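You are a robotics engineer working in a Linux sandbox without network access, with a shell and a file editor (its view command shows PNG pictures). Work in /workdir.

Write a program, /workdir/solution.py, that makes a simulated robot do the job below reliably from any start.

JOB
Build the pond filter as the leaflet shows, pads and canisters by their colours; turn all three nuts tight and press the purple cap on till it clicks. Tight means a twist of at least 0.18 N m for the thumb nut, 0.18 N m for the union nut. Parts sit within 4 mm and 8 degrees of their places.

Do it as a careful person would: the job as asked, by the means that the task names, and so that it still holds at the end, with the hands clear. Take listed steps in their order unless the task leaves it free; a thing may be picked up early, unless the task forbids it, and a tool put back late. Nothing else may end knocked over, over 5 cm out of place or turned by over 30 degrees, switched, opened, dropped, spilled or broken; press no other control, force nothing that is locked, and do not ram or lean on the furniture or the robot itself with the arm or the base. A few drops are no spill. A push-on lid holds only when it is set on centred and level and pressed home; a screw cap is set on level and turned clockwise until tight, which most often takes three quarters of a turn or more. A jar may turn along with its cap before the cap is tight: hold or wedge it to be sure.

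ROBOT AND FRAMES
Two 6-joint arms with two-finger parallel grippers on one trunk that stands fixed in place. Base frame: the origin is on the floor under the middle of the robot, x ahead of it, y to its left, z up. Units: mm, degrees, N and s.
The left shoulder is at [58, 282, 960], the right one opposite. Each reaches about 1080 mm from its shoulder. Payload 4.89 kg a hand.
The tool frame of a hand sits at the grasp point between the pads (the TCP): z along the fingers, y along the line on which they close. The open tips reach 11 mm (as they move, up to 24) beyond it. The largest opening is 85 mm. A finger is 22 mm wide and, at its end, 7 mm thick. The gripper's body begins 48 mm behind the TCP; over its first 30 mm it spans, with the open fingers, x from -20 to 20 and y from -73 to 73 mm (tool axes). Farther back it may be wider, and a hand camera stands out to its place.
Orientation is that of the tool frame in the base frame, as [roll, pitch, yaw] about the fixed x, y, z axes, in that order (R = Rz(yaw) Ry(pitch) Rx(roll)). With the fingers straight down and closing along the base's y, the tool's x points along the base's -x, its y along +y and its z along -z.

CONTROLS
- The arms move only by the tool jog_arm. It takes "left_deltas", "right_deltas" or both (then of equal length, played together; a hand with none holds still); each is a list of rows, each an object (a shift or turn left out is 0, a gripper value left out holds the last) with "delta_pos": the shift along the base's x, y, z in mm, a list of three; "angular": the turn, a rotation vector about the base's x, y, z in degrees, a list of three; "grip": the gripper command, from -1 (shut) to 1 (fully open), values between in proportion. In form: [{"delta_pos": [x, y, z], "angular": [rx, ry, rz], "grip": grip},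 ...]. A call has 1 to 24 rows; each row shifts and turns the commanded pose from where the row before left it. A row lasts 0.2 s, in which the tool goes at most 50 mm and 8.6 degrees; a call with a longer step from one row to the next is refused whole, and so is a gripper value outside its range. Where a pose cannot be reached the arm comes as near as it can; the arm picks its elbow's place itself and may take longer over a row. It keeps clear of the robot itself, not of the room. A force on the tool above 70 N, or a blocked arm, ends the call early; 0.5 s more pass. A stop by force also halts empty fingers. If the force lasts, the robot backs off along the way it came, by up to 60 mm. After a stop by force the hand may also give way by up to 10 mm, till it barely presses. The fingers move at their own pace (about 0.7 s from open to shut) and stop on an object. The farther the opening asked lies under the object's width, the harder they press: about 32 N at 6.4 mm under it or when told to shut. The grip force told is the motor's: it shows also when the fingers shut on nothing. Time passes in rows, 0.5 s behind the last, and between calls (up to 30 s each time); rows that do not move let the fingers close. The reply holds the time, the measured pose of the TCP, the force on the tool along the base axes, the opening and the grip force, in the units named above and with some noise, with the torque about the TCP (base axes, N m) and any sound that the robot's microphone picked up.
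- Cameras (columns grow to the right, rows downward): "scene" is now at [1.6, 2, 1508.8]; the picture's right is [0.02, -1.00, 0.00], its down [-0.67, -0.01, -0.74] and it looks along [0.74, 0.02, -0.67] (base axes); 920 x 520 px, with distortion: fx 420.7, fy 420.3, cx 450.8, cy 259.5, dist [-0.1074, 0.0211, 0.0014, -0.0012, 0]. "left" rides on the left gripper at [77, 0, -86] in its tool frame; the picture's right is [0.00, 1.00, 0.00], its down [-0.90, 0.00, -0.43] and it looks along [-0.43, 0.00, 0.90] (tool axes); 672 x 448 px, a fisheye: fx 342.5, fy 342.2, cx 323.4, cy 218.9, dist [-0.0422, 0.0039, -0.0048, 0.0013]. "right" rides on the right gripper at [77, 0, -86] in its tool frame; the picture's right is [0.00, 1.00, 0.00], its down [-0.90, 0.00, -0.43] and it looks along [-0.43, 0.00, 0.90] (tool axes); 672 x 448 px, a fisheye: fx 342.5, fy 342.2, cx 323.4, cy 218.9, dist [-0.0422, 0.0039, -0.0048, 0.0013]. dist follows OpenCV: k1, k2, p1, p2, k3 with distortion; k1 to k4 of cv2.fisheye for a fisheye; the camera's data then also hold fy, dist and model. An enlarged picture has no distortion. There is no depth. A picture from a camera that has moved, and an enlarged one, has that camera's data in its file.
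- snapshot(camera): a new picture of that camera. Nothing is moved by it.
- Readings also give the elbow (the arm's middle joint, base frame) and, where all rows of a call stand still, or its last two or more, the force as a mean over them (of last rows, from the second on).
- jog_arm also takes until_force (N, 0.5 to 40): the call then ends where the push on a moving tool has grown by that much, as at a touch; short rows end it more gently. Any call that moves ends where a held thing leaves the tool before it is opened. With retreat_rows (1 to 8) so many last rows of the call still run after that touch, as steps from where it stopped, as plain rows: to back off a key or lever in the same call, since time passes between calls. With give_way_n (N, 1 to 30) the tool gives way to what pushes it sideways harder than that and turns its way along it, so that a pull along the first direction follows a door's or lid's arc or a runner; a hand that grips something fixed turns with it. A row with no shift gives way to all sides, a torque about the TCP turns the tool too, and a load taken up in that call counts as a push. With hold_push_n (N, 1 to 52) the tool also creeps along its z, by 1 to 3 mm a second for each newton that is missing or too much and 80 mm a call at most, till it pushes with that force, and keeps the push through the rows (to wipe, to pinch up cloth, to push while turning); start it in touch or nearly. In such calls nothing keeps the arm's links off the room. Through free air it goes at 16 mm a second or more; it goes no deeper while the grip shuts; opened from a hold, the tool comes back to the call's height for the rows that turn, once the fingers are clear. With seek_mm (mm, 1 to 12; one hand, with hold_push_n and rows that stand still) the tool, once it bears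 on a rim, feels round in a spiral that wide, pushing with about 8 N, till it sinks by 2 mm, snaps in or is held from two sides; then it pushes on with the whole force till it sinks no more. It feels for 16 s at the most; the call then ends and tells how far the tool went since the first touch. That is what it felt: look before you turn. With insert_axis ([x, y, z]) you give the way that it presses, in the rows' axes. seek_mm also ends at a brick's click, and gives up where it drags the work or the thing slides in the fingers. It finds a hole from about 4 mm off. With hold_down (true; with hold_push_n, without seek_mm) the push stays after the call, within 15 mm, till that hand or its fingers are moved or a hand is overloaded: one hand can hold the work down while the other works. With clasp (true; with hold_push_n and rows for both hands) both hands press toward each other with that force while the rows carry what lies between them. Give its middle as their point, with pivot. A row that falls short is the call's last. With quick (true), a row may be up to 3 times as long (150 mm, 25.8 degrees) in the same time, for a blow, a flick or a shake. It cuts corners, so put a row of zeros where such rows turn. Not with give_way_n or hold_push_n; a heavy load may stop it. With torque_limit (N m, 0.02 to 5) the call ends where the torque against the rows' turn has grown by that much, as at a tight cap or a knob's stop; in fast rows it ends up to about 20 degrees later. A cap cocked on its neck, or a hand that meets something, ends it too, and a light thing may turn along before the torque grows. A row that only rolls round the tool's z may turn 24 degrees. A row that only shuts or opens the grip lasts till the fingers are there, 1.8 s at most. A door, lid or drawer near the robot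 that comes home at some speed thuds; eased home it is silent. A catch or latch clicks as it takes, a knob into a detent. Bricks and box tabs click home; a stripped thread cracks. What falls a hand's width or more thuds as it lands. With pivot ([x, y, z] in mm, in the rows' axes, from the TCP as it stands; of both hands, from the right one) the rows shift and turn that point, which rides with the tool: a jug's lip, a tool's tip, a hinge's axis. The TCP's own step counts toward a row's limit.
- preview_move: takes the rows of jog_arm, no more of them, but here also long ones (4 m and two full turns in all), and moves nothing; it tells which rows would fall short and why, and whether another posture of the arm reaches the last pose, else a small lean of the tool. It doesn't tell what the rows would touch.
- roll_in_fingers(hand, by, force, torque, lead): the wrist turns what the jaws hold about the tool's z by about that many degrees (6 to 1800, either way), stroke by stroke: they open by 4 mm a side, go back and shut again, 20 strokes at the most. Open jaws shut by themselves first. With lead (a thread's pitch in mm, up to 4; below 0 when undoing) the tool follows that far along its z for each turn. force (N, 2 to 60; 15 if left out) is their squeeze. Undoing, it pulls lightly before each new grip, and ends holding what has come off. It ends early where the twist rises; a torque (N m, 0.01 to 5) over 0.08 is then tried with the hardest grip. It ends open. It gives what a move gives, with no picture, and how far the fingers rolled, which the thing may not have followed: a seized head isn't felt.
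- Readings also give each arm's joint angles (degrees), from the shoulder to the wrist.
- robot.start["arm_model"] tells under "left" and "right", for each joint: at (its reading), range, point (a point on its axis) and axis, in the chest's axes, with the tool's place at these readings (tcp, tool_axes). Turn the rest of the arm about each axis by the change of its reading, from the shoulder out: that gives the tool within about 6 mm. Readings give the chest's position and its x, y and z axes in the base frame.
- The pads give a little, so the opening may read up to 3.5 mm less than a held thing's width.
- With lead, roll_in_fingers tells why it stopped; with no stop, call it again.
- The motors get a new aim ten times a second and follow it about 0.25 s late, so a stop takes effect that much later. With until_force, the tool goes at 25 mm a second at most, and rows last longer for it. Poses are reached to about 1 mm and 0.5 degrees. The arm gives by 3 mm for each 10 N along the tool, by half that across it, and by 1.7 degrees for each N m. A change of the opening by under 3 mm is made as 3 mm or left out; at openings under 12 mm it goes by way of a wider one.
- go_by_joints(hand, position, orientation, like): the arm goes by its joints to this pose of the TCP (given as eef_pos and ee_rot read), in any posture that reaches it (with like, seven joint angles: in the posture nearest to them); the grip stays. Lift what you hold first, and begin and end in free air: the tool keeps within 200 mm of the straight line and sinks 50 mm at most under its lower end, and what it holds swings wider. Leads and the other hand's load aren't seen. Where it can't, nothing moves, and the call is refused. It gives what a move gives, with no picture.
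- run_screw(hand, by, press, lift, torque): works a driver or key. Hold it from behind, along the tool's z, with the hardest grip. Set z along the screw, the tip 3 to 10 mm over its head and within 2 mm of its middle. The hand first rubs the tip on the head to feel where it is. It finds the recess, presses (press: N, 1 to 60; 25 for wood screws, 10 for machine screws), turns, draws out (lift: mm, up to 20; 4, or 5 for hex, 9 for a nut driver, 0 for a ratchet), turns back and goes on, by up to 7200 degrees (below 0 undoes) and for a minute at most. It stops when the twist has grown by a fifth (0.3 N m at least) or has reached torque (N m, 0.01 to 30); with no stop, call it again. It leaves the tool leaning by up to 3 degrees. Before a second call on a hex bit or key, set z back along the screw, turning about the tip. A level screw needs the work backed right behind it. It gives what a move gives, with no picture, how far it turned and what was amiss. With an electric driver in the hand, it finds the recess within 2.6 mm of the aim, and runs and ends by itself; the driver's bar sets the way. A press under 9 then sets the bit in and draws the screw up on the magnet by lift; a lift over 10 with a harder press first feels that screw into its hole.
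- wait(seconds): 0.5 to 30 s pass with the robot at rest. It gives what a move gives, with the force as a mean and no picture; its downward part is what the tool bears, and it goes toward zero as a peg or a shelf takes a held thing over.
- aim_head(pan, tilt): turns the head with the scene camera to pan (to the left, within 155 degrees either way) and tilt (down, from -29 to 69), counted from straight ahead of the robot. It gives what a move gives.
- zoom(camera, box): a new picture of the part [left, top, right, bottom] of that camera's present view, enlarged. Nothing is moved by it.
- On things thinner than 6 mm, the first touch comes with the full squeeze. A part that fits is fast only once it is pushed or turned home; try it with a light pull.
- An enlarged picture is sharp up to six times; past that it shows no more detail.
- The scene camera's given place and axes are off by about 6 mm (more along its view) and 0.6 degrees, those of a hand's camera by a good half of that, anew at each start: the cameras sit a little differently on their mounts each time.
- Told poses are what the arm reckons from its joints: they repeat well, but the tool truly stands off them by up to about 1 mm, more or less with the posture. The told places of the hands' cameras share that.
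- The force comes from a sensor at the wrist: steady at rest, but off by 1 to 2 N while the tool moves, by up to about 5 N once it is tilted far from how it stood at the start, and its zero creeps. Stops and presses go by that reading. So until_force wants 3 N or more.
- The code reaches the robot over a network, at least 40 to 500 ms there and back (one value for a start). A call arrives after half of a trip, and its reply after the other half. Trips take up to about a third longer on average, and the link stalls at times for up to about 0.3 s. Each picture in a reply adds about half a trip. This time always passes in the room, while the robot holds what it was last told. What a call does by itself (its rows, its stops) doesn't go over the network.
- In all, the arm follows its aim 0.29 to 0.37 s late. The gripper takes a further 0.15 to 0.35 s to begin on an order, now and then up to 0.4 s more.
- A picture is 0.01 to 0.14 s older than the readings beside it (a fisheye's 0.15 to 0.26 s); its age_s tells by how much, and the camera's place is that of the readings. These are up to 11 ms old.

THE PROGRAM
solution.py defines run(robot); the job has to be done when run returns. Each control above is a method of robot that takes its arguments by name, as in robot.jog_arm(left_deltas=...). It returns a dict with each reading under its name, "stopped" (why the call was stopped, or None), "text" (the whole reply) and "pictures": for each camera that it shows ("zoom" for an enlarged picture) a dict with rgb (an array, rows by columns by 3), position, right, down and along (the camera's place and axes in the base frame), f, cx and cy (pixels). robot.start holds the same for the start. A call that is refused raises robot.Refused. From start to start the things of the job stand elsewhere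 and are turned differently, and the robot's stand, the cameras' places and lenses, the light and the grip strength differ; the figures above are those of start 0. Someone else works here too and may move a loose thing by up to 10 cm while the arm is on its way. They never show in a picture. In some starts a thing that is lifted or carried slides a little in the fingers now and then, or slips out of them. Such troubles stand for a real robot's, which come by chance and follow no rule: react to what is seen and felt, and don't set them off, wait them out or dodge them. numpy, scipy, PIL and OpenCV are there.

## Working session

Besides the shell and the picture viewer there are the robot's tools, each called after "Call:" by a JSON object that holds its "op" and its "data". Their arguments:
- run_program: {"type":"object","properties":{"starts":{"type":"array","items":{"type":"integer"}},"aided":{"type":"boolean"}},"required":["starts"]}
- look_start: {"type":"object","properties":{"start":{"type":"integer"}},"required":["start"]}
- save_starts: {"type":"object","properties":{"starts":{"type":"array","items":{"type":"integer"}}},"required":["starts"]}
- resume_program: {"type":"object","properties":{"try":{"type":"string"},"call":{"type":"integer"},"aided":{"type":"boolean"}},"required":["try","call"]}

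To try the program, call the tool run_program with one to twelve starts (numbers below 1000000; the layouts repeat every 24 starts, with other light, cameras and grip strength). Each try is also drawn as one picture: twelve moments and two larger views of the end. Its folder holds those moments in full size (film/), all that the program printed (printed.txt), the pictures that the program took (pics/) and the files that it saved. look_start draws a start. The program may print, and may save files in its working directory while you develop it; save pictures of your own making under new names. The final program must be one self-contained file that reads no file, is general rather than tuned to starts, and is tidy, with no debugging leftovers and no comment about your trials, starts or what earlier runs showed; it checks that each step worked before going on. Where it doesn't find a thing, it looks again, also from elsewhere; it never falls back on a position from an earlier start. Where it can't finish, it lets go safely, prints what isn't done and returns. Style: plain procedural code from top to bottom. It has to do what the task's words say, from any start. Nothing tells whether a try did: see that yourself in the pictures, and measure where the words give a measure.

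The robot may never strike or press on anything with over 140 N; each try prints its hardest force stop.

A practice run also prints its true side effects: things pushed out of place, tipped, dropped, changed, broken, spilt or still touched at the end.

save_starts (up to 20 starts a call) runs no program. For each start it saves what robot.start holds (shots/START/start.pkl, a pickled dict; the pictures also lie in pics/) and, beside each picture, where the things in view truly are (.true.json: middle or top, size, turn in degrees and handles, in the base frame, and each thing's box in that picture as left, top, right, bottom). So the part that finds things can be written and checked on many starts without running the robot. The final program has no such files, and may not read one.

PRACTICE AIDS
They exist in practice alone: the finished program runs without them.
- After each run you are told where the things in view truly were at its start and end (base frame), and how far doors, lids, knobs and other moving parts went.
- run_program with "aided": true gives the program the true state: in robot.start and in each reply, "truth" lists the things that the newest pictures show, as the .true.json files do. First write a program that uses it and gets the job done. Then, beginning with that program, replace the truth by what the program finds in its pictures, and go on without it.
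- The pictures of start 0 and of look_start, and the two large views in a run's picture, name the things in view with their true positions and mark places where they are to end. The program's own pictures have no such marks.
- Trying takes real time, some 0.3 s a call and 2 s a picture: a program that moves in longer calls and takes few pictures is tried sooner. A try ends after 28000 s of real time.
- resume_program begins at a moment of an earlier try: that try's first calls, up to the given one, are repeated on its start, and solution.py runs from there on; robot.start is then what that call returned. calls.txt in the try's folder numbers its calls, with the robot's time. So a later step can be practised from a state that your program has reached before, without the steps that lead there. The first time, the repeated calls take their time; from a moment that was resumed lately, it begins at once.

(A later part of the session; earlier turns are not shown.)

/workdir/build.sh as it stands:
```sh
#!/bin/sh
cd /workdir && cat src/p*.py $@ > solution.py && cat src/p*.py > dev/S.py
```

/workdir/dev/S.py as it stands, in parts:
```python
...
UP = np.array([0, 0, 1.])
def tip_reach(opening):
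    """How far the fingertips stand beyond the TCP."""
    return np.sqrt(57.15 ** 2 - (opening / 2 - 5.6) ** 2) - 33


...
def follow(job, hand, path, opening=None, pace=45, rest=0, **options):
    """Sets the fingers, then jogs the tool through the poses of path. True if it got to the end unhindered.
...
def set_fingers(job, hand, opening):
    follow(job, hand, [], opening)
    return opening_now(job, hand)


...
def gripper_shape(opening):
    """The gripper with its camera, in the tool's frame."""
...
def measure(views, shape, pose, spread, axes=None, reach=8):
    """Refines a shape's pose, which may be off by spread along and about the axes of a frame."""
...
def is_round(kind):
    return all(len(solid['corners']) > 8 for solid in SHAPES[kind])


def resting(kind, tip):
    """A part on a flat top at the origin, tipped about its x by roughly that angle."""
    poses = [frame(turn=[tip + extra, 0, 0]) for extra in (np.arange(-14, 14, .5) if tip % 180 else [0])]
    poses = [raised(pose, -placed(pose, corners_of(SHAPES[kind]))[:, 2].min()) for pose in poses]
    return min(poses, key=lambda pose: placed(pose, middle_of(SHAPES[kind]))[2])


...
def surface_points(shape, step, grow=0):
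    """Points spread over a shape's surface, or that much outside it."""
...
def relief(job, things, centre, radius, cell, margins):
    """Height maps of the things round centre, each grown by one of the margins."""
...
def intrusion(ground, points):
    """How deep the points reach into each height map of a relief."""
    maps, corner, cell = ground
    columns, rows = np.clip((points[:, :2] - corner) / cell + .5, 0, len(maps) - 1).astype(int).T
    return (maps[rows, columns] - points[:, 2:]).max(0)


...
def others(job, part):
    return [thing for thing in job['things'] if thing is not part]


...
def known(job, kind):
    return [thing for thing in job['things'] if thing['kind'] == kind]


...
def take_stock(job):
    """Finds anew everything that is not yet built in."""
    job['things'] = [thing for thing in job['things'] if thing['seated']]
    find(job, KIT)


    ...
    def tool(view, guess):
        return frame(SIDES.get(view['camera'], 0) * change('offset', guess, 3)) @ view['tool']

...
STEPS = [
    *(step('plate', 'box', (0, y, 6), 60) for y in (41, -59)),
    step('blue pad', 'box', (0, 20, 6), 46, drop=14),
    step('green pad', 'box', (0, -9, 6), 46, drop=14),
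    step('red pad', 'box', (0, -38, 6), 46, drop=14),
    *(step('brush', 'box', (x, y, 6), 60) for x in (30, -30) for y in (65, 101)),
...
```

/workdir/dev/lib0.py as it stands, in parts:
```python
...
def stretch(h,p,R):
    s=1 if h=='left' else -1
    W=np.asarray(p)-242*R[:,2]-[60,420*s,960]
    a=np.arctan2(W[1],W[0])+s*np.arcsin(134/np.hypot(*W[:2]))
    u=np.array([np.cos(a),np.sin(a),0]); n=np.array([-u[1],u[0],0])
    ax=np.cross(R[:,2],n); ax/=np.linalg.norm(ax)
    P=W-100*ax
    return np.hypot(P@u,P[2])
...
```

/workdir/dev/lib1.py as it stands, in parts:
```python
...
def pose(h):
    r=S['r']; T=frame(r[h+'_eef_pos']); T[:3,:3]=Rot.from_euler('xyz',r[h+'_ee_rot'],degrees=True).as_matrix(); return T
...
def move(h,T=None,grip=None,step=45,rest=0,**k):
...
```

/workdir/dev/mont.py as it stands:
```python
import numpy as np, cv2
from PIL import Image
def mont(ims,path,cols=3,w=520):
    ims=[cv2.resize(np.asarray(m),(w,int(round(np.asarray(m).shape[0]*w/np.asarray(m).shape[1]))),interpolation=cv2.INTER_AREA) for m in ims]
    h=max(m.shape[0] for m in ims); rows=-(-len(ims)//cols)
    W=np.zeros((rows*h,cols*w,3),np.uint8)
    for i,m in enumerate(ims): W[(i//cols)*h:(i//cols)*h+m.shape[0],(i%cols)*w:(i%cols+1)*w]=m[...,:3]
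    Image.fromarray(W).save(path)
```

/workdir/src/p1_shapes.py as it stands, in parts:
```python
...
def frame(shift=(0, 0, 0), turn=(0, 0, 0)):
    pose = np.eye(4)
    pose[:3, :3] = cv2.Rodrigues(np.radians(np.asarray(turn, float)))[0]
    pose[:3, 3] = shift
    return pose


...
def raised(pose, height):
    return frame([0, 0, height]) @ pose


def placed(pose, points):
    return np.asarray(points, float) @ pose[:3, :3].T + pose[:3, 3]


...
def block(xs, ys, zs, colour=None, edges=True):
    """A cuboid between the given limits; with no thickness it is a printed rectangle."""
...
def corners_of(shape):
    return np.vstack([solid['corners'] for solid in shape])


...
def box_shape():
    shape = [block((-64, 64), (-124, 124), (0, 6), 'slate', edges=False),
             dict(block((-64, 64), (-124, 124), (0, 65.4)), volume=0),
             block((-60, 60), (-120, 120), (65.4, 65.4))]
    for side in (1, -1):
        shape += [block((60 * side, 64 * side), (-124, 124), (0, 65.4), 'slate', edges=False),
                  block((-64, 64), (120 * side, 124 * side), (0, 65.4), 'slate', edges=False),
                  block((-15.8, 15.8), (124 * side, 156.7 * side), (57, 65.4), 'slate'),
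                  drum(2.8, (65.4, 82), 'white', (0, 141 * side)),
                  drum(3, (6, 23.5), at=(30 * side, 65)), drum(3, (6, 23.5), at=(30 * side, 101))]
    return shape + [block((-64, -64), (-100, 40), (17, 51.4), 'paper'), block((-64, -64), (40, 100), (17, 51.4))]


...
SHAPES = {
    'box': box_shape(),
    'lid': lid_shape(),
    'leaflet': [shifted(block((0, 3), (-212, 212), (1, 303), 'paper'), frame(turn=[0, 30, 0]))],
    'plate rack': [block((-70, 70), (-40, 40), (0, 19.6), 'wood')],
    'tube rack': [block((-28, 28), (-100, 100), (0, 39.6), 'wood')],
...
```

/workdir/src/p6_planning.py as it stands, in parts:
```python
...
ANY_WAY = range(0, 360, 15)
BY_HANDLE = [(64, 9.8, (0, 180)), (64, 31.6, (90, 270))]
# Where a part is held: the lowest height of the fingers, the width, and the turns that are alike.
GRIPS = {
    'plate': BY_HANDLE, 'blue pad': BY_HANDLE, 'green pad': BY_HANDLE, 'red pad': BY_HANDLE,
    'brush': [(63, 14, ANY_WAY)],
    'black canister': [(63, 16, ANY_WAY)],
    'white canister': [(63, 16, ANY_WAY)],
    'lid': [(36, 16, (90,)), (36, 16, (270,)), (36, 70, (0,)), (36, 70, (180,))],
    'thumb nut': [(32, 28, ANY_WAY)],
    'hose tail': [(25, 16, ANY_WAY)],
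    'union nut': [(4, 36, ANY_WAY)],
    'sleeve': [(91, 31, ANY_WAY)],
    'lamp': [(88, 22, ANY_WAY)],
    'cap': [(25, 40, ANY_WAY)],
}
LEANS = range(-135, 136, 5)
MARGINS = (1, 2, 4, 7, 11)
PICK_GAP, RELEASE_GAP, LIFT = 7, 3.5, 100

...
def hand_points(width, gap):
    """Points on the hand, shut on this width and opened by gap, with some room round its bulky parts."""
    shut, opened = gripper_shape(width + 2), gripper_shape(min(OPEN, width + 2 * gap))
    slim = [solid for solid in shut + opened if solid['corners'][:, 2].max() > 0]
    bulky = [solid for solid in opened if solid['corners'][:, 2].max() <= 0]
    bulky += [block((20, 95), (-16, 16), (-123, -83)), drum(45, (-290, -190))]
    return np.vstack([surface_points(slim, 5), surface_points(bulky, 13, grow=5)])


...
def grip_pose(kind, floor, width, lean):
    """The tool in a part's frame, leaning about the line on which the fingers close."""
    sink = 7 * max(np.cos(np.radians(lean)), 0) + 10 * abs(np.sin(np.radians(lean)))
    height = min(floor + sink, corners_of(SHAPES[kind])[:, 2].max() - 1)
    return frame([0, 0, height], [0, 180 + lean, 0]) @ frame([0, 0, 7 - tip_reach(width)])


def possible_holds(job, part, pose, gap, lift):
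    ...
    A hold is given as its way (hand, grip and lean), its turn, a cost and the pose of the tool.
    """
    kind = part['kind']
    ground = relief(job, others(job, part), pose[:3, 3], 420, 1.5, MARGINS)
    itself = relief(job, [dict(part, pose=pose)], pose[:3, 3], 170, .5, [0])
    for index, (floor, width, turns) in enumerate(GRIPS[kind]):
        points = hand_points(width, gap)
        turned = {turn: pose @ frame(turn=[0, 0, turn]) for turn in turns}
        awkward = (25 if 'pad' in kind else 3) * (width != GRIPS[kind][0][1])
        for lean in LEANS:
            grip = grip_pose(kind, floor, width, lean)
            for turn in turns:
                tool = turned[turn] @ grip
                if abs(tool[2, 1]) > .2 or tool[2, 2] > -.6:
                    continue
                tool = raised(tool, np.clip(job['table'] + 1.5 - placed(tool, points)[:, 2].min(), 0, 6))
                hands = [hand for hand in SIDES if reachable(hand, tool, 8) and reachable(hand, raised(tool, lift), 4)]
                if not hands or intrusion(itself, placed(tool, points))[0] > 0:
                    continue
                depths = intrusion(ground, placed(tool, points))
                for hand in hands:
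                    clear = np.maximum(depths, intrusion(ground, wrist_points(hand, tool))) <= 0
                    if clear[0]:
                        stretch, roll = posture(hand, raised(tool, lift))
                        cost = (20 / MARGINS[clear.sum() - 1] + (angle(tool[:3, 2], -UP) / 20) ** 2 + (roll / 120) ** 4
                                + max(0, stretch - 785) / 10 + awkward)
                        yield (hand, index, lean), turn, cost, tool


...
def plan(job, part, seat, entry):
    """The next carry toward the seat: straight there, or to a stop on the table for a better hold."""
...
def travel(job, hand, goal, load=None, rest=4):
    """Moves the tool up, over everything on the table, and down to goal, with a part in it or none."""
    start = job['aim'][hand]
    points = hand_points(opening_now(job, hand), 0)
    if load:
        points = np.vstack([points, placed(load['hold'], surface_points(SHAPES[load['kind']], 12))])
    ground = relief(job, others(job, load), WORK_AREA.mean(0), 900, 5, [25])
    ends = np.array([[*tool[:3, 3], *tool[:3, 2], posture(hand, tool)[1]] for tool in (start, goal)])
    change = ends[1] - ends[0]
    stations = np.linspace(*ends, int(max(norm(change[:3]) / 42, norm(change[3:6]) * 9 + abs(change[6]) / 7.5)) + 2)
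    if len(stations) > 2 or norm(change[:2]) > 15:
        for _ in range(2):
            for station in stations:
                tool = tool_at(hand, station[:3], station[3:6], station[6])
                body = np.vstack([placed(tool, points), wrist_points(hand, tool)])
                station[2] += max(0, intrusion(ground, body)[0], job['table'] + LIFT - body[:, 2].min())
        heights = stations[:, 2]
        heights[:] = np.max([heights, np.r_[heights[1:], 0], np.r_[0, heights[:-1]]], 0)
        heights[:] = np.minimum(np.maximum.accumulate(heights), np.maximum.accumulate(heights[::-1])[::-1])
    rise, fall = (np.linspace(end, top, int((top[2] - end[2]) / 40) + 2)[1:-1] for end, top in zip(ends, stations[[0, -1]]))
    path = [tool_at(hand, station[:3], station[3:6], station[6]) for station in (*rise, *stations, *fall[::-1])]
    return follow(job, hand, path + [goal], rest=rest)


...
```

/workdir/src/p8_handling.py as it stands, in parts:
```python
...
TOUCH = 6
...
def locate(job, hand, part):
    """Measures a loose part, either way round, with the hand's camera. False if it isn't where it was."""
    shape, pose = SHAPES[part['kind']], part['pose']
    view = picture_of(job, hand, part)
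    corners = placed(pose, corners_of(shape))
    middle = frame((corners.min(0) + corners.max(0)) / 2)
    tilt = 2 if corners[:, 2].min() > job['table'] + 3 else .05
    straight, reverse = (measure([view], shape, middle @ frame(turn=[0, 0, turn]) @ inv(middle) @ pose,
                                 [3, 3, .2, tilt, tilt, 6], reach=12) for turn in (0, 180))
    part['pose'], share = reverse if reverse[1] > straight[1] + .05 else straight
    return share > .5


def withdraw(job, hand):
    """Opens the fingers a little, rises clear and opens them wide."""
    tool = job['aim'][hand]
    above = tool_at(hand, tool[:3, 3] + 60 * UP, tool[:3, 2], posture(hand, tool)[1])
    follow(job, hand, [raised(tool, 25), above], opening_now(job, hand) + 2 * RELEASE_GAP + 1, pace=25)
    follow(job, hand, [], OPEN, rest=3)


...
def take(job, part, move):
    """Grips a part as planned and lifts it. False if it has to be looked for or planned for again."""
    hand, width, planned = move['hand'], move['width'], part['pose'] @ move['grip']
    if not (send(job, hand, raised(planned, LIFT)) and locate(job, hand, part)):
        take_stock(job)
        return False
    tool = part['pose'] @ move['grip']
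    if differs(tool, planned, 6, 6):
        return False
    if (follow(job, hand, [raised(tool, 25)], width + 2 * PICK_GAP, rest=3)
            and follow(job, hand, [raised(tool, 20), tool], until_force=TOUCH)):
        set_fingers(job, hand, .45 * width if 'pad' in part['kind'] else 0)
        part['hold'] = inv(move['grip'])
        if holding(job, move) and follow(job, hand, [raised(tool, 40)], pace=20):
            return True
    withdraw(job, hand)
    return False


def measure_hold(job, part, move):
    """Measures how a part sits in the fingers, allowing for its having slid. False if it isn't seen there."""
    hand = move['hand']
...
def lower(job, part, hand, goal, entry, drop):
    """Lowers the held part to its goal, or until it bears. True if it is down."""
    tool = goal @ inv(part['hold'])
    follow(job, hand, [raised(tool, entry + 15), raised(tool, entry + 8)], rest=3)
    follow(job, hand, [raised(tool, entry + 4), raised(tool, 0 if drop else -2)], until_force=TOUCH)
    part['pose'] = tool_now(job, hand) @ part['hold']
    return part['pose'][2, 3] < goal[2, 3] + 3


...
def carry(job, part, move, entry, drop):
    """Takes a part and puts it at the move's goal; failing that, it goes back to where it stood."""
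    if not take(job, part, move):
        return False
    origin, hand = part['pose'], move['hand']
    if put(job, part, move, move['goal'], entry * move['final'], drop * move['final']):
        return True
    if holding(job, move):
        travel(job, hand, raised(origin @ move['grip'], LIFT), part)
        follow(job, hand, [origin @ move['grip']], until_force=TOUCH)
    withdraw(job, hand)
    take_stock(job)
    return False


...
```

```bash
cd /workdir && python - <<'EOF'
def sub(p,*pairs):
    s=open(p).read()
    for a,b in zip(pairs[::2],pairs[1::2]):
        assert s.count(a)==1,(p,a)
        s=s.replace(a,b)
    open(p,'w').write(s)
open('dev/ed.py','w').write('''def sub(p,*pairs):
    import glob
    p=(glob.glob('/workdir/src/'+p+'*') or ['/workdir/'+p])[0]
    s=open(p).read()
    for a,b in zip(pairs[::2],pairs[1::2]):
        assert s.count(a)==1,(p,s.count(a),a)
        s=s.replace(a,b)
    open(p,'w').write(s)
''')
sub('src/p1_shapes.py',"""             block((-60, 60), (-120, 120), (65.4, 65.4))]""","""             block((-60, 60), (-120, 120), (65.4, 65.4)),
             block((26, 50), (-155, -124), (14, 38), edges=False)]""")
sub('src/p6_planning.py',
"""# Where a part is held: the lowest height of the fingers, the width, and the turns that are alike.
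""","""# Where a part is held, the best grip first: the lowest height of the fingers (None for a grip from
# end to end), the width, and the turns that are alike.
""",
"""    'black canister': [(63, 16, ANY_WAY)],
    'white canister': [(63, 16, ANY_WAY)],
""","""    'black canister': [(63, 16, ANY_WAY), (22, 38, ANY_WAY)],
    'white canister': [(63, 16, ANY_WAY), (22, 38, ANY_WAY)],
""",
"""    'thumb nut': [(32, 28, ANY_WAY)],
    'hose tail': [(25, 16, ANY_WAY)],
    'union nut': [(4, 36, ANY_WAY)],
    'sleeve': [(91, 31, ANY_WAY)],
    'lamp': [(88, 22, ANY_WAY)],
    'cap': [(25, 40, ANY_WAY)],
""","""    'thumb nut': [(32, 28, ANY_WAY), (None, 47, ANY_WAY)],
    'hose tail': [(25, 16, ANY_WAY), (None, 51, ANY_WAY)],
    'union nut': [(4, 36, ANY_WAY), (None, 18, ANY_WAY)],
    'sleeve': [(91, 31, ANY_WAY), (45, 23, ANY_WAY)],
    'lamp': [(88, 22, ANY_WAY), (50, 13, ANY_WAY)],
    'cap': [(25, 40, ANY_WAY), (None, 44, ANY_WAY)],
""",
"PICK_GAP, RELEASE_GAP, LIFT = 7, 3.5, 100","PICK_GAP, RELEASE_GAP, LIFT, TALLEST = 7, 3.5, 100, 112",
"gripper_shape(width + 2), ","gripper_shape(width + 4), ",
"""    height = min(floor + sink, corners_of(SHAPES[kind])[:, 2].max() - 1)
    return frame([0, 0, height], [0, 180 + lean, 0]) @ frame([0, 0, 7 - tip_reach(width)])
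""","""    if floor:
        contact = frame([0, 0, min(floor + sink, corners_of(SHAPES[kind])[:, 2].max() - 1)], [0, 180 + lean, 0])
    else:
        contact = frame([0, 0, width / 2], [lean, 0, 0])
    return contact @ frame([0, 0, 7 - tip_reach(width)])
""",
"""        for lean in LEANS:
""","""        for lean in LEANS if floor else (-90, 90):
""",
"abs(tool[2, 1]) > .2 or","abs(tool[2, 1]) > .55 or",
"""                                + max(0, stretch - 785) / 10 + awkward)""","""                                + max(0, stretch - 785) / 10 + (tool[2, 1] / .06) ** 2 + awkward)""",
"""        awkward = (25 if 'pad' in kind else 3) * (width != GRIPS[kind][0][1])""",
"""        awkward = (25 if 'pad' in kind else 3) * (width != GRIPS[kind][0][1])
        if index and is_round(kind) and abs(pose[2, 2]) > .7:
            continue""",
"job['table'] + LIFT - body","job['table'] + TALLEST - body",
)
sub('src/p8_handling.py',
"""    straight, reverse = (measure([view], shape, middle @ frame(turn=[0, 0, turn]) @ inv(middle) @ pose,
                                 [3, 3, .2, tilt, tilt, 6], reach=12) for turn in (0, 180))
""","""    about = np.array([1, 0, 0]) if is_round(part['kind']) and abs(pose[2, 2]) > .7 else UP
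    straight, reverse = (measure([view], shape, middle @ frame(turn=turn * about) @ inv(middle) @ pose,
                                 [3, 3, .2, tilt, tilt, 6], reach=12) for turn in (0, 180))
""",
"""def withdraw(job, hand):""","""def descend(job, hand, tool, careful):
    \"\"\"Goes down to a pose of the tool, feeling its way over the last stretch. False if it touched something.\"\"\"
    careful = min(careful, job['aim'][hand][2, 3] - tool[2, 3])
    follow(job, hand, [raised(tool, careful)], rest=3)
    return follow(job, hand, [raised(tool, careful - 4), tool], until_force=TOUCH)


def withdraw(job, hand):""",
"""    if (follow(job, hand, [raised(tool, 25)], width + 2 * PICK_GAP, rest=3)
            and follow(job, hand, [raised(tool, 20), tool], until_force=TOUCH)):
""","""    set_fingers(job, hand, width + 2 * PICK_GAP)
    if descend(job, hand, tool, max(25, job['table'] + TALLEST + 25 - tool[2, 3])):
""",
"""            return True
    withdraw(job, hand)
    return False


def measure_hold""","""            return True
    withdraw(job, hand)
    take_stock(job)
    return False


def measure_hold""",
"""    follow(job, hand, [raised(tool, entry + 15), raised(tool, entry + 8)], rest=3)
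    follow(job, hand, [raised(tool, entry + 4), raised(tool, 0 if drop else -2)], until_force=TOUCH)
""","""    follow(job, hand, [raised(tool, entry + 15)])
    descend(job, hand, raised(tool, 0 if drop else -2), entry + 9)
""",
"entry * move['final'], drop * move['final']):","*((entry, drop) if move['final'] else (LIFT - 25, 0))):",
)
EOF
cat > dev/g6.py <<'EOF'
from dv import *
import os
for s in [int(a) for a in sys.argv[1:]]:
    th=pickle.load(open(f'/workdir/dev/things{s}.pkl','rb')); job=dict(things=th); job['box']=known(job,'box')[0]; job['table']=job['box']['pose'][2,3]; job['used']=np.array([t['pose'][:2,3] for t in th])
    o=[];t0=time.time()
    for st in STEPS:
        seat=known(job,st['on'])[0]['pose']@frame(st['at']); r=''
        for _ in range(4):
            moves=[(plan(job,p,raised(seat,st['drop']+st['proud']),st['entry']),p) for p in known(job,st['kind']) if not p['seated']]
            if not moves: r+=' missing'; break
            m,p=min(moves,key=lambda pair: pair[0]['cost'] if pair[0] else np.inf)
            if not m: r+=' NONE'; p['pose']=seat; p['seated']=True; break
            r+=' %s%d/%d:%.0f'%(m['way'][0][0],m['way'][1],m['way'][2],m['cost']); p['pose']=m['goal']
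            if m['final']: p['pose']=seat; p['seated']=True; break
        if not m or m['cost']>20 or r.count(':')>1: o.append(st['kind']+r)
    print(s,'%.0fs'%(time.time()-t0),' | '.join(o))
EOF
./build.sh dev/log.py; ls dev/things*; cd dev; export OPENBLAS_NUM_THREADS=1; python g6.py 0 1 2 3 4 5 > /tmp/a.txt & python g6.py 6 7 9 10 15 16 > /tmp/b.txt; wait; cat /tmp/a.txt /tmp/b.txt
```

```text
dev/things0.pkl
dev/things3.pkl
0 21s blue pad l0/-15:23 | red pad l0/-20:24 | thumb nut r0/-85:32 l0/-45:13Traceback (most recent call last):
  File "/workdir/dev/g6.py", line 4, in <module>
    th=pickle.load(open(f'/workdir/dev/things{s}.pkl','rb')); job=dict(things=th); job['box']=known(job,'box')[0]; job['table']=job['box']['pose'][2,3]; job['used']=np.array([t['pose'][:2,3] for t in th])
                   ~~~~^^^^^^^^^^^^^^^^^^^^^^^^^^^^^^^^^^^^
FileNotFoundError: [Errno 2] No such file or directory: '/workdir/dev/things6.pkl'
Traceback (most recent call last):
  File "/workdir/dev/g6.py", line 4, in <module>
    th=pickle.load(open(f'/workdir/dev/things{s}.pkl','rb')); job=dict(things=th); job['box']=known(job,'box')[0]; job['table']=job['box']['pose'][2,3]; job['used']=np.array([t['pose'][:2,3] for t in th])
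                   ~~~~^^^^^^^^^^^^^^^^^^^^^^^^^^^^^^^^^^^^
FileNotFoundError: [Errno 2] No such file or directory: '/workdir/dev/things1.pkl'
```

```bash
cd /workdir/dev; cat > g7.py <<'EOF'
from dv import *
import glob,collections
rng=np.random.default_rng(int(sys.argv[1])); N=int(sys.argv[2])
F=[f for f in glob.glob('/workdir/runs/02[2-9]_*/job*.pkl')]
bad=0;T0=time.time(); cnt=collections.Counter()
for it in range(N):
    while True:
        f=F[rng.integers(len(F))]; job=pickle.load(open(f,'rb'))
        if job['done']<len(STEPS) and 'used' in job: break
    st=STEPS[job['done']]; kind=st['kind']; P=[p for p in known(job,kind) if not p['seated']]; p=P[rng.integers(len(P))]
    tip=rng.choice([0,90,90,180] if kind in('cap','union nut') else [0] if kind=='lid' else [90] if kind in('plate','lamp','hose tail','thumb nut') else [0,90,90])
    o=p['pose'][:3,3].copy(); g=relief(job,others(job,p),o,300,1.5,[2]); pts=surface_points(SHAPES[kind],5)
    for _ in range(300):
        a=rng.uniform(0,6.28); T=frame([*(o[:2]+rng.uniform(30,110)*np.array([np.cos(a),np.sin(a)])),job['table']],[0,0,rng.uniform(0,360)])@resting(kind,tip)
        q=placed(T,pts); q[:,2]=job['table']+3
        if intrusion(g,q)[0]<0: break
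    else: continue
    p['pose']=T; seat=known(job,st['on'])[0]['pose']@frame(st['at']); r=''; t0=time.time()
    for k in range(5):
        m=plan(job,p,raised(seat,st['drop']+st['proud']),st['entry'])
        if not m: r+=' NONE'; break
        r+=' %s%d/%d:%.0f'%(m['way'][0][0],m['way'][1],m['way'][2],m['cost']); p['pose']=m['goal']
        if m['final']: break
    cnt[k+1 if m and m['final'] else 0]+=1
    if not m or k>=2: print(f.split('/')[-2:],kind,tip,T[:3,3].round(),T[:3,2],r,'%.0fs'%(time.time()-t0),flush=True)
print(cnt,time.time()-T0)
EOF
export OPENBLAS_NUM_THREADS=1; python g7.py 1 100 > /tmp/a.txt & python g7.py 2 100 > /tmp/b.txt; wait; cat /tmp/a.txt /tmp/b.txt
```

```text
['022_start5', 'job56.pkl'] blue pad 90 [821. 328. 752.] [-0.24  0.97  0.  ]  NONE 2s
['022_start1', 'job56.pkl'] blue pad 90 [954. 307. 752.] [0.99 0.15 0.  ]  NONE 1s
['022_start1', 'job70.pkl'] green pad 90 [689. 310. 752.] [0.47 0.88 0.  ]  NONE 2s
['022_start4', 'job69.pkl'] green pad 90 [950. 342. 752.] [0.91 0.41 0.  ]  NONE 3s
['022_start1', 'job30.pkl'] plate 90 [1005.  559.  741.] [0.58 0.81 0.06]  NONE 0s
['022_start2', 'job82.pkl'] red pad 90 [1043.  399.  751.] [ 0.99 -0.11  0.  ]  NONE 3s
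['022_start4', 'job82.pkl'] red pad 90 [995. 449. 752.] [0.72 0.69 0.  ]  NONE 3s
['022_start2', 'job43.pkl'] plate 90 [1002.  571.  741.] [0.85 0.52 0.06]  NONE 1s
['022_start1', 'job30.pkl'] plate 90 [1027.  559.  741.] [0.73 0.68 0.06]  NONE 0s
['022_start2', 'job30.pkl'] plate 90 [924. 565. 741.] [0.73 0.68 0.06]  NONE 1s
['022_start5', 'job43.pkl'] plate 90 [976. 530. 741.] [0.84 0.54 0.06]  NONE 1s
['022_start1', 'job56.pkl'] blue pad 90 [846. 417. 752.] [-0.8 -0.6  0. ]  NONE 1s
['022_start1', 'job56.pkl'] blue pad 90 [940. 311. 752.] [ 0.97 -0.26  0.  ]  NONE 1s
['022_start1', 'job43.pkl'] plate 90 [1061.  532.  741.] [ 0.81 -0.58  0.06]  NONE 0s
['022_start2', 'job30.pkl'] plate 90 [924. 574. 741.] [0.2  0.98 0.06]  NONE 1s
['022_start5', 'job43.pkl'] plate 90 [916. 541. 741.] [0.82 0.57 0.06]  NONE 1s
['022_start4', 'job69.pkl'] green pad 90 [924. 351. 752.] [ 1.   -0.02  0.  ]  NONE 3s
['022_start2', 'job30.pkl'] plate 90 [991. 586. 741.] [-0.    1.    0.06]  NONE 1s
Counter({1: 55, 2: 27, 0: 18}) 167.81394243240356
['022_start5', 'job122.pkl'] brush 90 [1021.  237.  756.] [ 0.99  0.16 -0.05]  NONE 3s
['022_start1', 'job30.pkl'] plate 90 [1011.  426.  741.] [ 0.96 -0.28  0.06]  NONE 0s
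['022_start5', 'job56.pkl'] blue pad 90 [790. 348. 752.] [-0.53  0.85  0.  ]  NONE 2s
['022_start5', 'job238.pkl'] thumb nut 90 [1039. -365.  752.] [0.47 0.88 0.05]  NONE 5s
['022_start2', 'job82.pkl'] red pad 90 [957. 257. 751.] [ 0.82 -0.57  0.  ]  NONE 3s
['022_start4', 'job382.pkl'] lamp 90 [1017. -158.  747.] [-0.23 -0.97  0.05]  NONE 5s
['022_start4', 'job396.pkl'] cap 90 [1129. -252.  760.] [0.98 0.21 0.  ]  NONE 4s
['022_start2', 'job30.pkl'] plate 90 [862. 453. 741.] [-0.99 -0.12  0.06]  NONE 1s
['022_start1', 'job70.pkl'] green pad 90 [773. 332. 752.] [-0.99  0.13  0.  ]  NONE 2s
['022_start2', 'job367.pkl'] lamp 90 [1005. -191.  746.] [ 0.78 -0.62  0.05]  NONE 5s
['022_start2', 'job367.pkl'] lamp 90 [ 991. -307.  746.] [0.7  0.71 0.05]  NONE 5s
['022_start2', 'job43.pkl'] plate 90 [1064.  493.  741.] [ 0.99 -0.08  0.06]  NONE 1s
['022_start2', 'job30.pkl'] plate 90 [861. 445. 741.] [-0.94  0.34  0.06]  NONE 1s
['022_start5', 'job30.pkl'] plate 90 [990. 467. 741.] [ 0.92 -0.39  0.06]  NONE 1s
['022_start2', 'job306.pkl'] hose tail 90 [1018. -358.  753.] [ 0.29  0.95 -0.14]  NONE 3s
['022_start5', 'job43.pkl'] plate 90 [931. 509. 741.] [0.5  0.86 0.06]  NONE 1s
['022_start1', 'job30.pkl'] plate 90 [896. 593. 741.] [-0.99  0.15  0.06]  NONE 0s
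['022_start2', 'job95.pkl'] brush 90 [858. 403. 755.] [ 0.99  0.12 -0.05]  NONE 3s
['022_start4', 'job319.pkl'] hose tail 90 [ 982. -216.  754.] [ 0.97 -0.17 -0.14]  NONE 3s
['022_start1', 'job30.pkl'] plate 90 [1009.  436.  741.] [ 0.9  -0.42  0.06]  NONE 0s
['022_start1', 'job43.pkl'] plate 90 [1065.  509.  741.] [0.99 0.14 0.06]  NONE 0s
['022_start2', 'job306.pkl'] hose tail 90 [ 886. -223.  753.] [ 0.16 -0.98 -0.14]  NONE 3s
['022_start2', 'job30.pkl'] plate 90 [938. 523. 741.] [-0.11  0.99  0.06]  NONE 1s
['022_start5', 'job43.pkl'] plate 90 [872. 571. 741.] [0.2  0.98 0.06]  NONE 1s
['022_start5', 'job82.pkl'] red pad 90 [994. 302. 752.] [0.05 1.   0.  ]  NONE 3s
['022_start5', 'job122.pkl'] brush 90 [1038.  241.  756.] [-0.29 -0.95 -0.05]  NONE 3s
['022_start2', 'job82.pkl'] red pad 90 [1048.  309.  751.] [1.   0.08 0.  ]  NONE 3s
['022_start5', 'job43.pkl'] plate 90 [995. 531. 741.] [1.   0.   0.06]  NONE 1s
['022_start4', 'job382.pkl'] lamp 90 [ 962. -266.  747.] [ 0.33 -0.94  0.05]  NONE 4s
Counter({1: 44, 0: 29, 2: 27}) 197.80065774917603
```

Call:
{"op": "run_program", "data": {"starts": [5,6,7,8,9,10,11,12], "aided": true}}

```text
start 5: the program ran to its end; ended at 1161 s after 447 calls; force stops 0; side effects: none; picture: runs/023_start5/film.png
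truly, at the start (base frame, mm): filter brush middle [676.0, 442.0, 781.0], turned 91.0 degrees; filter brush middle [750.0, 456.0, 781.0], turned 117.0 degrees; filter brush middle [1008.0, 204.0, 781.0], turned 63.0 degrees; filter brush middle [634.0, 267.0, 781.0], turned 168.0 degrees; slotted plate middle [909.0, 475.0, 787.0], turned -111.0 degrees; slotted plate middle [892.0, 430.0, 787.0], turned -111.0 degrees; coarse foam pad middle [733.0, 313.0, 781.0], turned -159.0 degrees; medium foam pad middle [873.0, 230.0, 781.0], turned -92.0 degrees; fine foam pad middle [957.0, 338.0, 781.0], turned -103.0 degrees; zeolite canister middle [728.0, -326.0, 781.0], turned -57.0 degrees; carbon canister middle [650.0, -254.0, 781.0], turned 116.0 degrees; filter lid middle [714.0, 6.0, 769.0], turned -91.0 degrees; quartz sleeve middle [819.0, -283.0, 792.0], turned 150.0 degrees; ultraviolet lamp middle [917.0, -291.0, 796.0], turned -111.0 degrees; hose tail middle [892.0, -354.0, 794.0], turned -111.0 degrees; thumb nut middle [808.0, -445.0, 753.0], turned 135.0 degrees
truly, at the end (base frame, mm): filter brush middle [920.0, 101.0, 787.0], turned 1.0 degrees; filter brush middle [919.0, 65.0, 787.0], turned 118.0 degrees; filter brush middle [860.0, 100.0, 787.0], turned -11.0 degrees; filter brush middle [860.0, 64.0, 787.0], turned 93.0 degrees; slotted plate middle [890.0, -59.0, 787.0], turned -90.0 degrees; slotted plate middle [890.0, 41.0, 787.0], turned -90.0 degrees; coarse foam pad middle [891.0, 20.0, 787.0], turned -90.0 degrees; medium foam pad middle [890.0, -9.0, 787.0], turned -90.0 degrees; fine foam pad middle [890.0, -38.0, 787.0], turned -90.0 degrees; zeolite canister middle [853.0, -92.0, 787.0], turned -41.0 degrees; carbon canister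 middle [928.0, -92.0, 787.0], turned 130.0 degrees; filter lid middle [891.0, 0.0, 835.0], turned -90.0 degrees; quartz sleeve middle [891.0, -92.0, 809.0], turned 150.0 degrees; ultraviolet lamp middle [892.0, -91.0, 826.0], turned -90.0 degrees; hose tail middle [891.0, 83.0, 865.0], turned -105.0 degrees; thumb nut middle [890.0, -141.0, 834.0], turned -146.0 degrees

start 6: the program ran to its end; ended at 1297 s after 464 calls; force stops 0; side effects: none; picture: runs/023_start6/film.png
truly, at the start (base frame, mm): filter brush middle [665.0, 286.0, 781.0], turned -77.0 degrees; filter brush middle [688.0, 373.0, 781.0], turned 125.0 degrees; filter brush middle [902.0, 281.0, 781.0], turned -137.0 degrees; filter brush middle [664.0, 473.0, 781.0], turned -126.0 degrees; slotted plate middle [866.0, 497.0, 787.0], turned -112.0 degrees; slotted plate middle [848.0, 452.0, 787.0], turned -112.0 degrees; coarse foam pad middle [773.0, 301.0, 781.0], turned -68.0 degrees; medium foam pad middle [980.0, 311.0, 781.0], turned 171.0 degrees; fine foam pad middle [798.0, 370.0, 781.0], turned -97.0 degrees; zeolite canister middle [681.0, -156.0, 781.0], turned -81.0 degrees; carbon canister middle [743.0, -218.0, 781.0], turned -180.0 degrees; filter lid middle [679.0, 68.0, 769.0], turned -94.0 degrees; quartz sleeve middle [799.0, -185.0, 792.0], turned 118.0 degrees; ultraviolet lamp middle [895.0, -265.0, 796.0], turned -90.0 degrees; hose tail middle [895.0, -333.0, 794.0], turned -90.0 degrees; thumb nut middle [965.0, -451.0, 753.0], turned 58.0 degrees
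truly, at the end (base frame, mm): filter brush middle [859.0, 116.0, 787.0], turned -152.0 degrees; filter brush middle [859.0, 151.0, 787.0], turned 19.0 degrees; filter brush middle [919.0, 115.0, 787.0], turned -122.0 degrees; filter brush middle [919.0, 152.0, 787.0], turned 129.0 degrees; slotted plate middle [891.0, -8.0, 787.0], turned -90.0 degrees; slotted plate middle [890.0, 91.0, 787.0], turned -90.0 degrees; coarse foam pad middle [890.0, 70.0, 787.0], turned -90.0 degrees; medium foam pad middle [891.0, 41.0, 787.0], turned 90.0 degrees; fine foam pad middle [890.0, 12.0, 787.0], turned -90.0 degrees; zeolite canister middle [853.0, -41.0, 787.0], turned -81.0 degrees; carbon canister middle [928.0, -42.0, 787.0], turned -150.0 degrees; filter lid middle [890.0, 50.0, 835.0], turned -90.0 degrees; quartz sleeve middle [891.0, -42.0, 809.0], turned 134.0 degrees; ultraviolet lamp middle [890.0, -42.0, 826.0], turned -60.0 degrees; hose tail middle [890.0, 133.0, 865.0], turned -74.0 degrees; thumb nut middle [890.0, -91.0, 834.0], turned -149.0 degrees

start 7: the program ran to its end; ended at 1146 s after 468 calls; force stops 0; side effects: none; picture: runs/023_start7/film.png
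truly, at the start (base frame, mm): filter brush middle [731.0, 305.0, 781.0], turned 98.0 degrees; filter brush middle [944.0, 266.0, 781.0], turned -53.0 degrees; filter brush middle [1029.0, 423.0, 781.0], turned -89.0 degrees; filter brush middle [662.0, 295.0, 781.0], turned -131.0 degrees; slotted plate middle [876.0, 434.0, 787.0], turned -90.0 degrees; slotted plate middle [876.0, 386.0, 787.0], turned -90.0 degrees; coarse foam pad middle [787.0, 252.0, 781.0], turned 96.0 degrees; medium foam pad middle [906.0, 198.0, 781.0], turned -88.0 degrees; fine foam pad middle [827.0, 303.0, 781.0], turned -92.0 degrees; zeolite canister middle [660.0, -206.0, 781.0], turned -146.0 degrees; carbon canister middle [671.0, -273.0, 781.0], turned -176.0 degrees; filter lid middle [727.0, 1.0, 769.0], turned -86.0 degrees; quartz sleeve middle [837.0, -250.0, 792.0], turned -146.0 degrees; ultraviolet lamp middle [941.0, -277.0, 796.0], turned -107.0 degrees; hose tail middle [921.0, -342.0, 794.0], turned -107.0 degrees; thumb nut middle [819.0, -413.0, 753.0], turned 158.0 degrees
truly, at the end (base frame, mm): filter brush middle [920.0, 64.0, 787.0], turned 115.0 degrees; filter brush middle [920.0, 100.0, 787.0], turned -128.0 degrees; filter brush middle [860.0, 101.0, 787.0], turned -29.0 degrees; filter brush middle [861.0, 65.0, 787.0], turned 153.0 degrees; slotted plate middle [890.0, -59.0, 787.0], turned -90.0 degrees; slotted plate middle [891.0, 40.0, 787.0], turned -90.0 degrees; coarse foam pad middle [889.0, 19.0, 787.0], turned 90.0 degrees; medium foam pad middle [890.0, -9.0, 787.0], turned -90.0 degrees; fine foam pad middle [890.0, -38.0, 787.0], turned -90.0 degrees; zeolite canister middle [852.0, -92.0, 787.0], turned -146.0 degrees; carbon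 canister middle [928.0, -93.0, 787.0], turned -162.0 degrees; filter lid middle [890.0, -1.0, 835.0], turned -90.0 degrees; quartz sleeve middle [890.0, -92.0, 809.0], turned -145.0 degrees; hose tail middle [890.0, 83.0, 865.0], turned -89.0 degrees; thumb nut middle [890.0, -141.0, 834.0], turned -176.0 degrees; thumb nut middle [890.0, 141.0, 834.0], turned -145.0 degrees

start 8: the program ran to its end; ended at 1241 s after 453 calls; force stops 0; side effects: none; picture: runs/023_start8/film.png
truly, at the start (base frame, mm): filter brush middle [752.0, 379.0, 781.0], turned 120.0 degrees; filter brush middle [1045.0, 398.0, 781.0], turned 113.0 degrees; filter brush middle [633.0, 222.0, 781.0], turned 95.0 degrees; filter brush middle [747.0, 520.0, 781.0], turned 44.0 degrees; slotted plate middle [948.0, 514.0, 787.0], turned -94.0 degrees; slotted plate middle [945.0, 466.0, 787.0], turned -94.0 degrees; coarse foam pad middle [793.0, 282.0, 781.0], turned -74.0 degrees; medium foam pad middle [943.0, 288.0, 781.0], turned -129.0 degrees; fine foam pad middle [879.0, 410.0, 781.0], turned -85.0 degrees; zeolite canister middle [706.0, -274.0, 781.0], turned -165.0 degrees; carbon canister middle [790.0, -271.0, 781.0], turned -137.0 degrees; filter lid middle [699.0, 24.0, 769.0], turned -90.0 degrees; quartz sleeve middle [671.0, -375.0, 792.0], turned 164.0 degrees; ultraviolet lamp middle [879.0, -269.0, 796.0], turned -97.0 degrees; hose tail middle [871.0, -336.0, 794.0], turned -97.0 degrees; thumb nut middle [750.0, -191.0, 753.0], turned 87.0 degrees
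truly, at the end (base frame, mm): filter brush middle [919.0, 151.0, 787.0], turned 15.0 degrees; filter brush middle [860.0, 151.0, 787.0], turned 38.0 degrees; filter brush middle [860.0, 115.0, 787.0], turned 20.0 degrees; filter brush middle [919.0, 114.0, 787.0], turned 45.0 degrees; slotted plate middle [890.0, -9.0, 787.0], turned -90.0 degrees; slotted plate middle [891.0, 91.0, 787.0], turned -90.0 degrees; coarse foam pad middle [890.0, 69.0, 787.0], turned -90.0 degrees; medium foam pad middle [890.0, 41.0, 787.0], turned -90.0 degrees; fine foam pad middle [890.0, 11.0, 787.0], turned -90.0 degrees; zeolite canister middle [852.0, -42.0, 787.0], turned -150.0 degrees; carbon canister middle [928.0, -42.0, 787.0], turned -105.0 degrees; filter lid middle [890.0, 49.0, 835.0], turned -90.0 degrees; quartz sleeve middle [890.0, -43.0, 809.0], turned -151.0 degrees; ultraviolet lamp middle [891.0, -42.0, 826.0], turned -75.0 degrees; hose tail middle [890.0, 132.0, 865.0], turned -74.0 degrees; thumb nut middle [890.0, -91.0, 834.0], turned -148.0 degrees

start 9: the program ran to its end; ended at 492 s after 174 calls; force stops 0; side effects: none; picture: runs/023_start9/film.png
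truly, at the start (base frame, mm): filter brush middle [746.0, 297.0, 781.0], turned -89.0 degrees; filter brush middle [841.0, 623.0, 781.0], turned 178.0 degrees; filter brush middle [682.0, 394.0, 781.0], turned 82.0 degrees; filter brush middle [949.0, 415.0, 781.0], turned 142.0 degrees; slotted plate middle [832.0, 525.0, 787.0], turned -98.0 degrees; slotted plate middle [826.0, 478.0, 787.0], turned -98.0 degrees; coarse foam pad middle [824.0, 366.0, 781.0], turned -90.0 degrees; medium foam pad middle [878.0, 306.0, 781.0], turned -86.0 degrees; fine foam pad middle [802.0, 424.0, 781.0], turned -93.0 degrees; zeolite canister middle [713.0, -140.0, 781.0], turned -46.0 degrees; carbon canister middle [759.0, -281.0, 781.0], turned 9.0 degrees; filter lid middle [696.0, 84.0, 769.0], turned 90.0 degrees; quartz sleeve middle [863.0, -214.0, 792.0], turned -152.0 degrees; ultraviolet lamp middle [954.0, -177.0, 796.0], turned -103.0 degrees; hose tail middle [939.0, -243.0, 794.0], turned -103.0 degrees; thumb nut middle [800.0, -137.0, 753.0], turned -63.0 degrees
truly, at the end (base frame, mm): filter brush middle [746.0, 297.0, 781.0], turned -89.0 degrees; filter brush middle [841.0, 623.0, 781.0], turned 178.0 degrees; filter brush middle [682.0, 394.0, 781.0], turned 82.0 degrees; filter brush middle [949.0, 415.0, 781.0], turned 142.0 degrees; slotted plate middle [831.0, 523.0, 787.0], turned -98.0 degrees; slotted plate middle [891.0, 141.0, 787.0], turned -90.0 degrees; coarse foam pad middle [824.0, 366.0, 781.0], turned -90.0 degrees; medium foam pad middle [878.0, 306.0, 781.0], turned -86.0 degrees; fine foam pad middle [802.0, 424.0, 781.0], turned -93.0 degrees; zeolite canister middle [713.0, -140.0, 781.0], turned -46.0 degrees; carbon canister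 middle [759.0, -281.0, 781.0], turned 9.0 degrees; filter lid middle [696.0, 84.0, 769.0], turned 90.0 degrees; quartz sleeve middle [863.0, -214.0, 792.0], turned -152.0 degrees; ultraviolet lamp middle [954.0, -177.0, 796.0], turned -103.0 degrees; hose tail middle [939.0, -243.0, 794.0], turned -103.0 degrees; thumb nut middle [800.0, -137.0, 753.0], turned -63.0 degrees

start 10: the program ran to its end; ended at 470 s after 152 calls; force stops 0; side effects: none; picture: runs/023_start10/film.png
truly, at the start (base frame, mm): filter brush middle [993.0, 298.0, 781.0], turned -6.0 degrees; filter brush middle [792.0, 687.0, 781.0], turned -178.0 degrees; filter brush middle [693.0, 541.0, 781.0], turned 42.0 degrees; filter brush middle [981.0, 391.0, 781.0], turned 155.0 degrees; slotted plate middle [855.0, 600.0, 787.0], turned -74.0 degrees; slotted plate middle [868.0, 553.0, 787.0], turned -74.0 degrees; coarse foam pad middle [829.0, 409.0, 781.0], turned -84.0 degrees; medium foam pad middle [802.0, 349.0, 781.0], turned -90.0 degrees; fine foam pad middle [799.0, 482.0, 781.0], turned -83.0 degrees; zeolite canister middle [690.0, -52.0, 781.0], turned 138.0 degrees; carbon canister middle [784.0, -159.0, 781.0], turned -63.0 degrees; filter lid middle [701.0, 153.0, 769.0], turned -89.0 degrees; quartz sleeve middle [716.0, -211.0, 792.0], turned -143.0 degrees; ultraviolet lamp middle [881.0, -142.0, 796.0], turned -99.0 degrees; hose tail middle [871.0, -209.0, 794.0], turned -99.0 degrees; thumb nut middle [778.0, -63.0, 753.0], turned 157.0 degrees
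truly, at the end (base frame, mm): filter brush middle [993.0, 298.0, 781.0], turned -6.0 degrees; filter brush middle [792.0, 687.0, 781.0], turned -178.0 degrees; filter brush middle [693.0, 541.0, 781.0], turned 42.0 degrees; filter brush middle [981.0, 391.0, 781.0], turned 155.0 degrees; slotted plate middle [891.0, 247.0, 794.0], turned -96.0 degrees; slotted plate middle [891.0, 190.0, 787.0], turned -90.0 degrees; coarse foam pad middle [829.0, 409.0, 781.0], turned -84.0 degrees; medium foam pad middle [802.0, 349.0, 781.0], turned -90.0 degrees; fine foam pad middle [799.0, 482.0, 781.0], turned -83.0 degrees; zeolite canister middle [690.0, -52.0, 781.0], turned 138.0 degrees; carbon canister middle [784.0, -159.0, 781.0], turned -63.0 degrees; filter lid middle [701.0, 153.0, 769.0], turned -89.0 degrees; quartz sleeve middle [716.0, -211.0, 792.0], turned -143.0 degrees; ultraviolet lamp middle [881.0, -142.0, 796.0], turned -99.0 degrees; hose tail middle [871.0, -209.0, 794.0], turned -99.0 degrees; thumb nut middle [778.0, -63.0, 753.0], turned 157.0 degrees

start 11: the program ran to its end; ended at 535 s after 171 calls; force stops 0; side effects: none; picture: runs/023_start11/film.png
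truly, at the start (base frame, mm): filter brush middle [814.0, 519.0, 781.0], turned -44.0 degrees; filter brush middle [822.0, 432.0, 781.0], turned -119.0 degrees; filter brush middle [696.0, 501.0, 781.0], turned -63.0 degrees; filter brush middle [669.0, 441.0, 781.0], turned -77.0 degrees; slotted plate middle [942.0, 525.0, 787.0], turned -91.0 degrees; slotted plate middle [941.0, 477.0, 787.0], turned -91.0 degrees; coarse foam pad middle [854.0, 366.0, 781.0], turned -80.0 degrees; medium foam pad middle [935.0, 293.0, 781.0], turned 99.0 degrees; fine foam pad middle [705.0, 333.0, 781.0], turned -121.0 degrees; zeolite canister middle [756.0, -96.0, 781.0], turned -160.0 degrees; carbon canister middle [653.0, -152.0, 781.0], turned 163.0 degrees; filter lid middle [700.0, 114.0, 769.0], turned -93.0 degrees; quartz sleeve middle [967.0, -95.0, 792.0], turned 173.0 degrees; ultraviolet lamp middle [865.0, -187.0, 796.0], turned -85.0 degrees; hose tail middle [871.0, -255.0, 794.0], turned -85.0 degrees; thumb nut middle [675.0, -338.0, 753.0], turned -3.0 degrees
truly, at the end (base frame, mm): filter brush middle [814.0, 519.0, 781.0], turned -44.0 degrees; filter brush middle [822.0, 432.0, 781.0], turned -119.0 degrees; filter brush middle [696.0, 501.0, 781.0], turned -63.0 degrees; filter brush middle [669.0, 441.0, 781.0], turned -77.0 degrees; slotted plate middle [891.0, 41.0, 787.0], turned -90.0 degrees; slotted plate middle [891.0, 141.0, 787.0], turned -90.0 degrees; coarse foam pad middle [891.0, 120.0, 787.0], turned -90.0 degrees; medium foam pad middle [894.0, 203.0, 809.0], turned 78.0 degrees; fine foam pad middle [705.0, 333.0, 781.0], turned -121.0 degrees; zeolite canister middle [756.0, -96.0, 781.0], turned -160.0 degrees; carbon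 canister middle [653.0, -152.0, 781.0], turned 163.0 degrees; filter lid middle [700.0, 114.0, 769.0], turned -93.0 degrees; quartz sleeve middle [967.0, -95.0, 792.0], turned 173.0 degrees; ultraviolet lamp middle [865.0, -187.0, 796.0], turned -85.0 degrees; hose tail middle [871.0, -255.0, 794.0], turned -85.0 degrees; thumb nut middle [675.0, -338.0, 753.0], turned -3.0 degrees

start 12: the program ran to its end; ended at 1192 s after 462 calls; force stops 0; side effects: none; picture: runs/023_start12/film.png
truly, at the start (base frame, mm): filter brush middle [701.0, 394.0, 781.0], turned 87.0 degrees; filter brush middle [792.0, 639.0, 781.0], turned 149.0 degrees; filter brush middle [674.0, 484.0, 781.0], turned 47.0 degrees; filter brush middle [932.0, 377.0, 781.0], turned -139.0 degrees; slotted plate middle [983.0, 566.0, 787.0], turned -117.0 degrees; slotted plate middle [962.0, 523.0, 787.0], turned -117.0 degrees; coarse foam pad middle [835.0, 361.0, 781.0], turned -75.0 degrees; medium foam pad middle [756.0, 289.0, 781.0], turned 84.0 degrees; fine foam pad middle [765.0, 491.0, 781.0], turned -34.0 degrees; zeolite canister middle [776.0, -165.0, 781.0], turned -60.0 degrees; carbon canister middle [678.0, -313.0, 781.0], turned -31.0 degrees; filter lid middle [695.0, 82.0, 769.0], turned -92.0 degrees; quartz sleeve middle [713.0, -163.0, 792.0], turned -12.0 degrees; ultraviolet lamp middle [895.0, -215.0, 796.0], turned -90.0 degrees; hose tail middle [895.0, -283.0, 794.0], turned -90.0 degrees; thumb nut middle [768.0, -267.0, 753.0], turned -179.0 degrees
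truly, at the end (base frame, mm): filter brush middle [860.0, 200.0, 787.0], turned -18.0 degrees; filter brush middle [920.0, 164.0, 787.0], turned 29.0 degrees; filter brush middle [860.0, 165.0, 787.0], turned -43.0 degrees; filter brush middle [920.0, 201.0, 787.0], turned -79.0 degrees; slotted plate middle [890.0, 41.0, 787.0], turned -90.0 degrees; slotted plate middle [890.0, 141.0, 787.0], turned -90.0 degrees; coarse foam pad middle [890.0, 120.0, 787.0], turned -91.0 degrees; medium foam pad middle [889.0, 91.0, 787.0], turned 90.0 degrees; fine foam pad middle [890.0, 62.0, 787.0], turned -90.0 degrees; zeolite canister middle [852.0, 8.0, 787.0], turned -59.0 degrees; carbon canister middle [927.0, 8.0, 787.0], turned -1.0 degrees; filter lid middle [890.0, 99.0, 835.0], turned -90.0 degrees; quartz sleeve middle [890.0, 7.0, 809.0], turned -14.0 degrees; ultraviolet lamp middle [891.0, 8.0, 826.0], turned -45.0 degrees; hose tail middle [890.0, 182.0, 865.0], turned -61.0 degrees; thumb nut middle [890.0, 241.0, 834.0], turned 112.0 degrees
```

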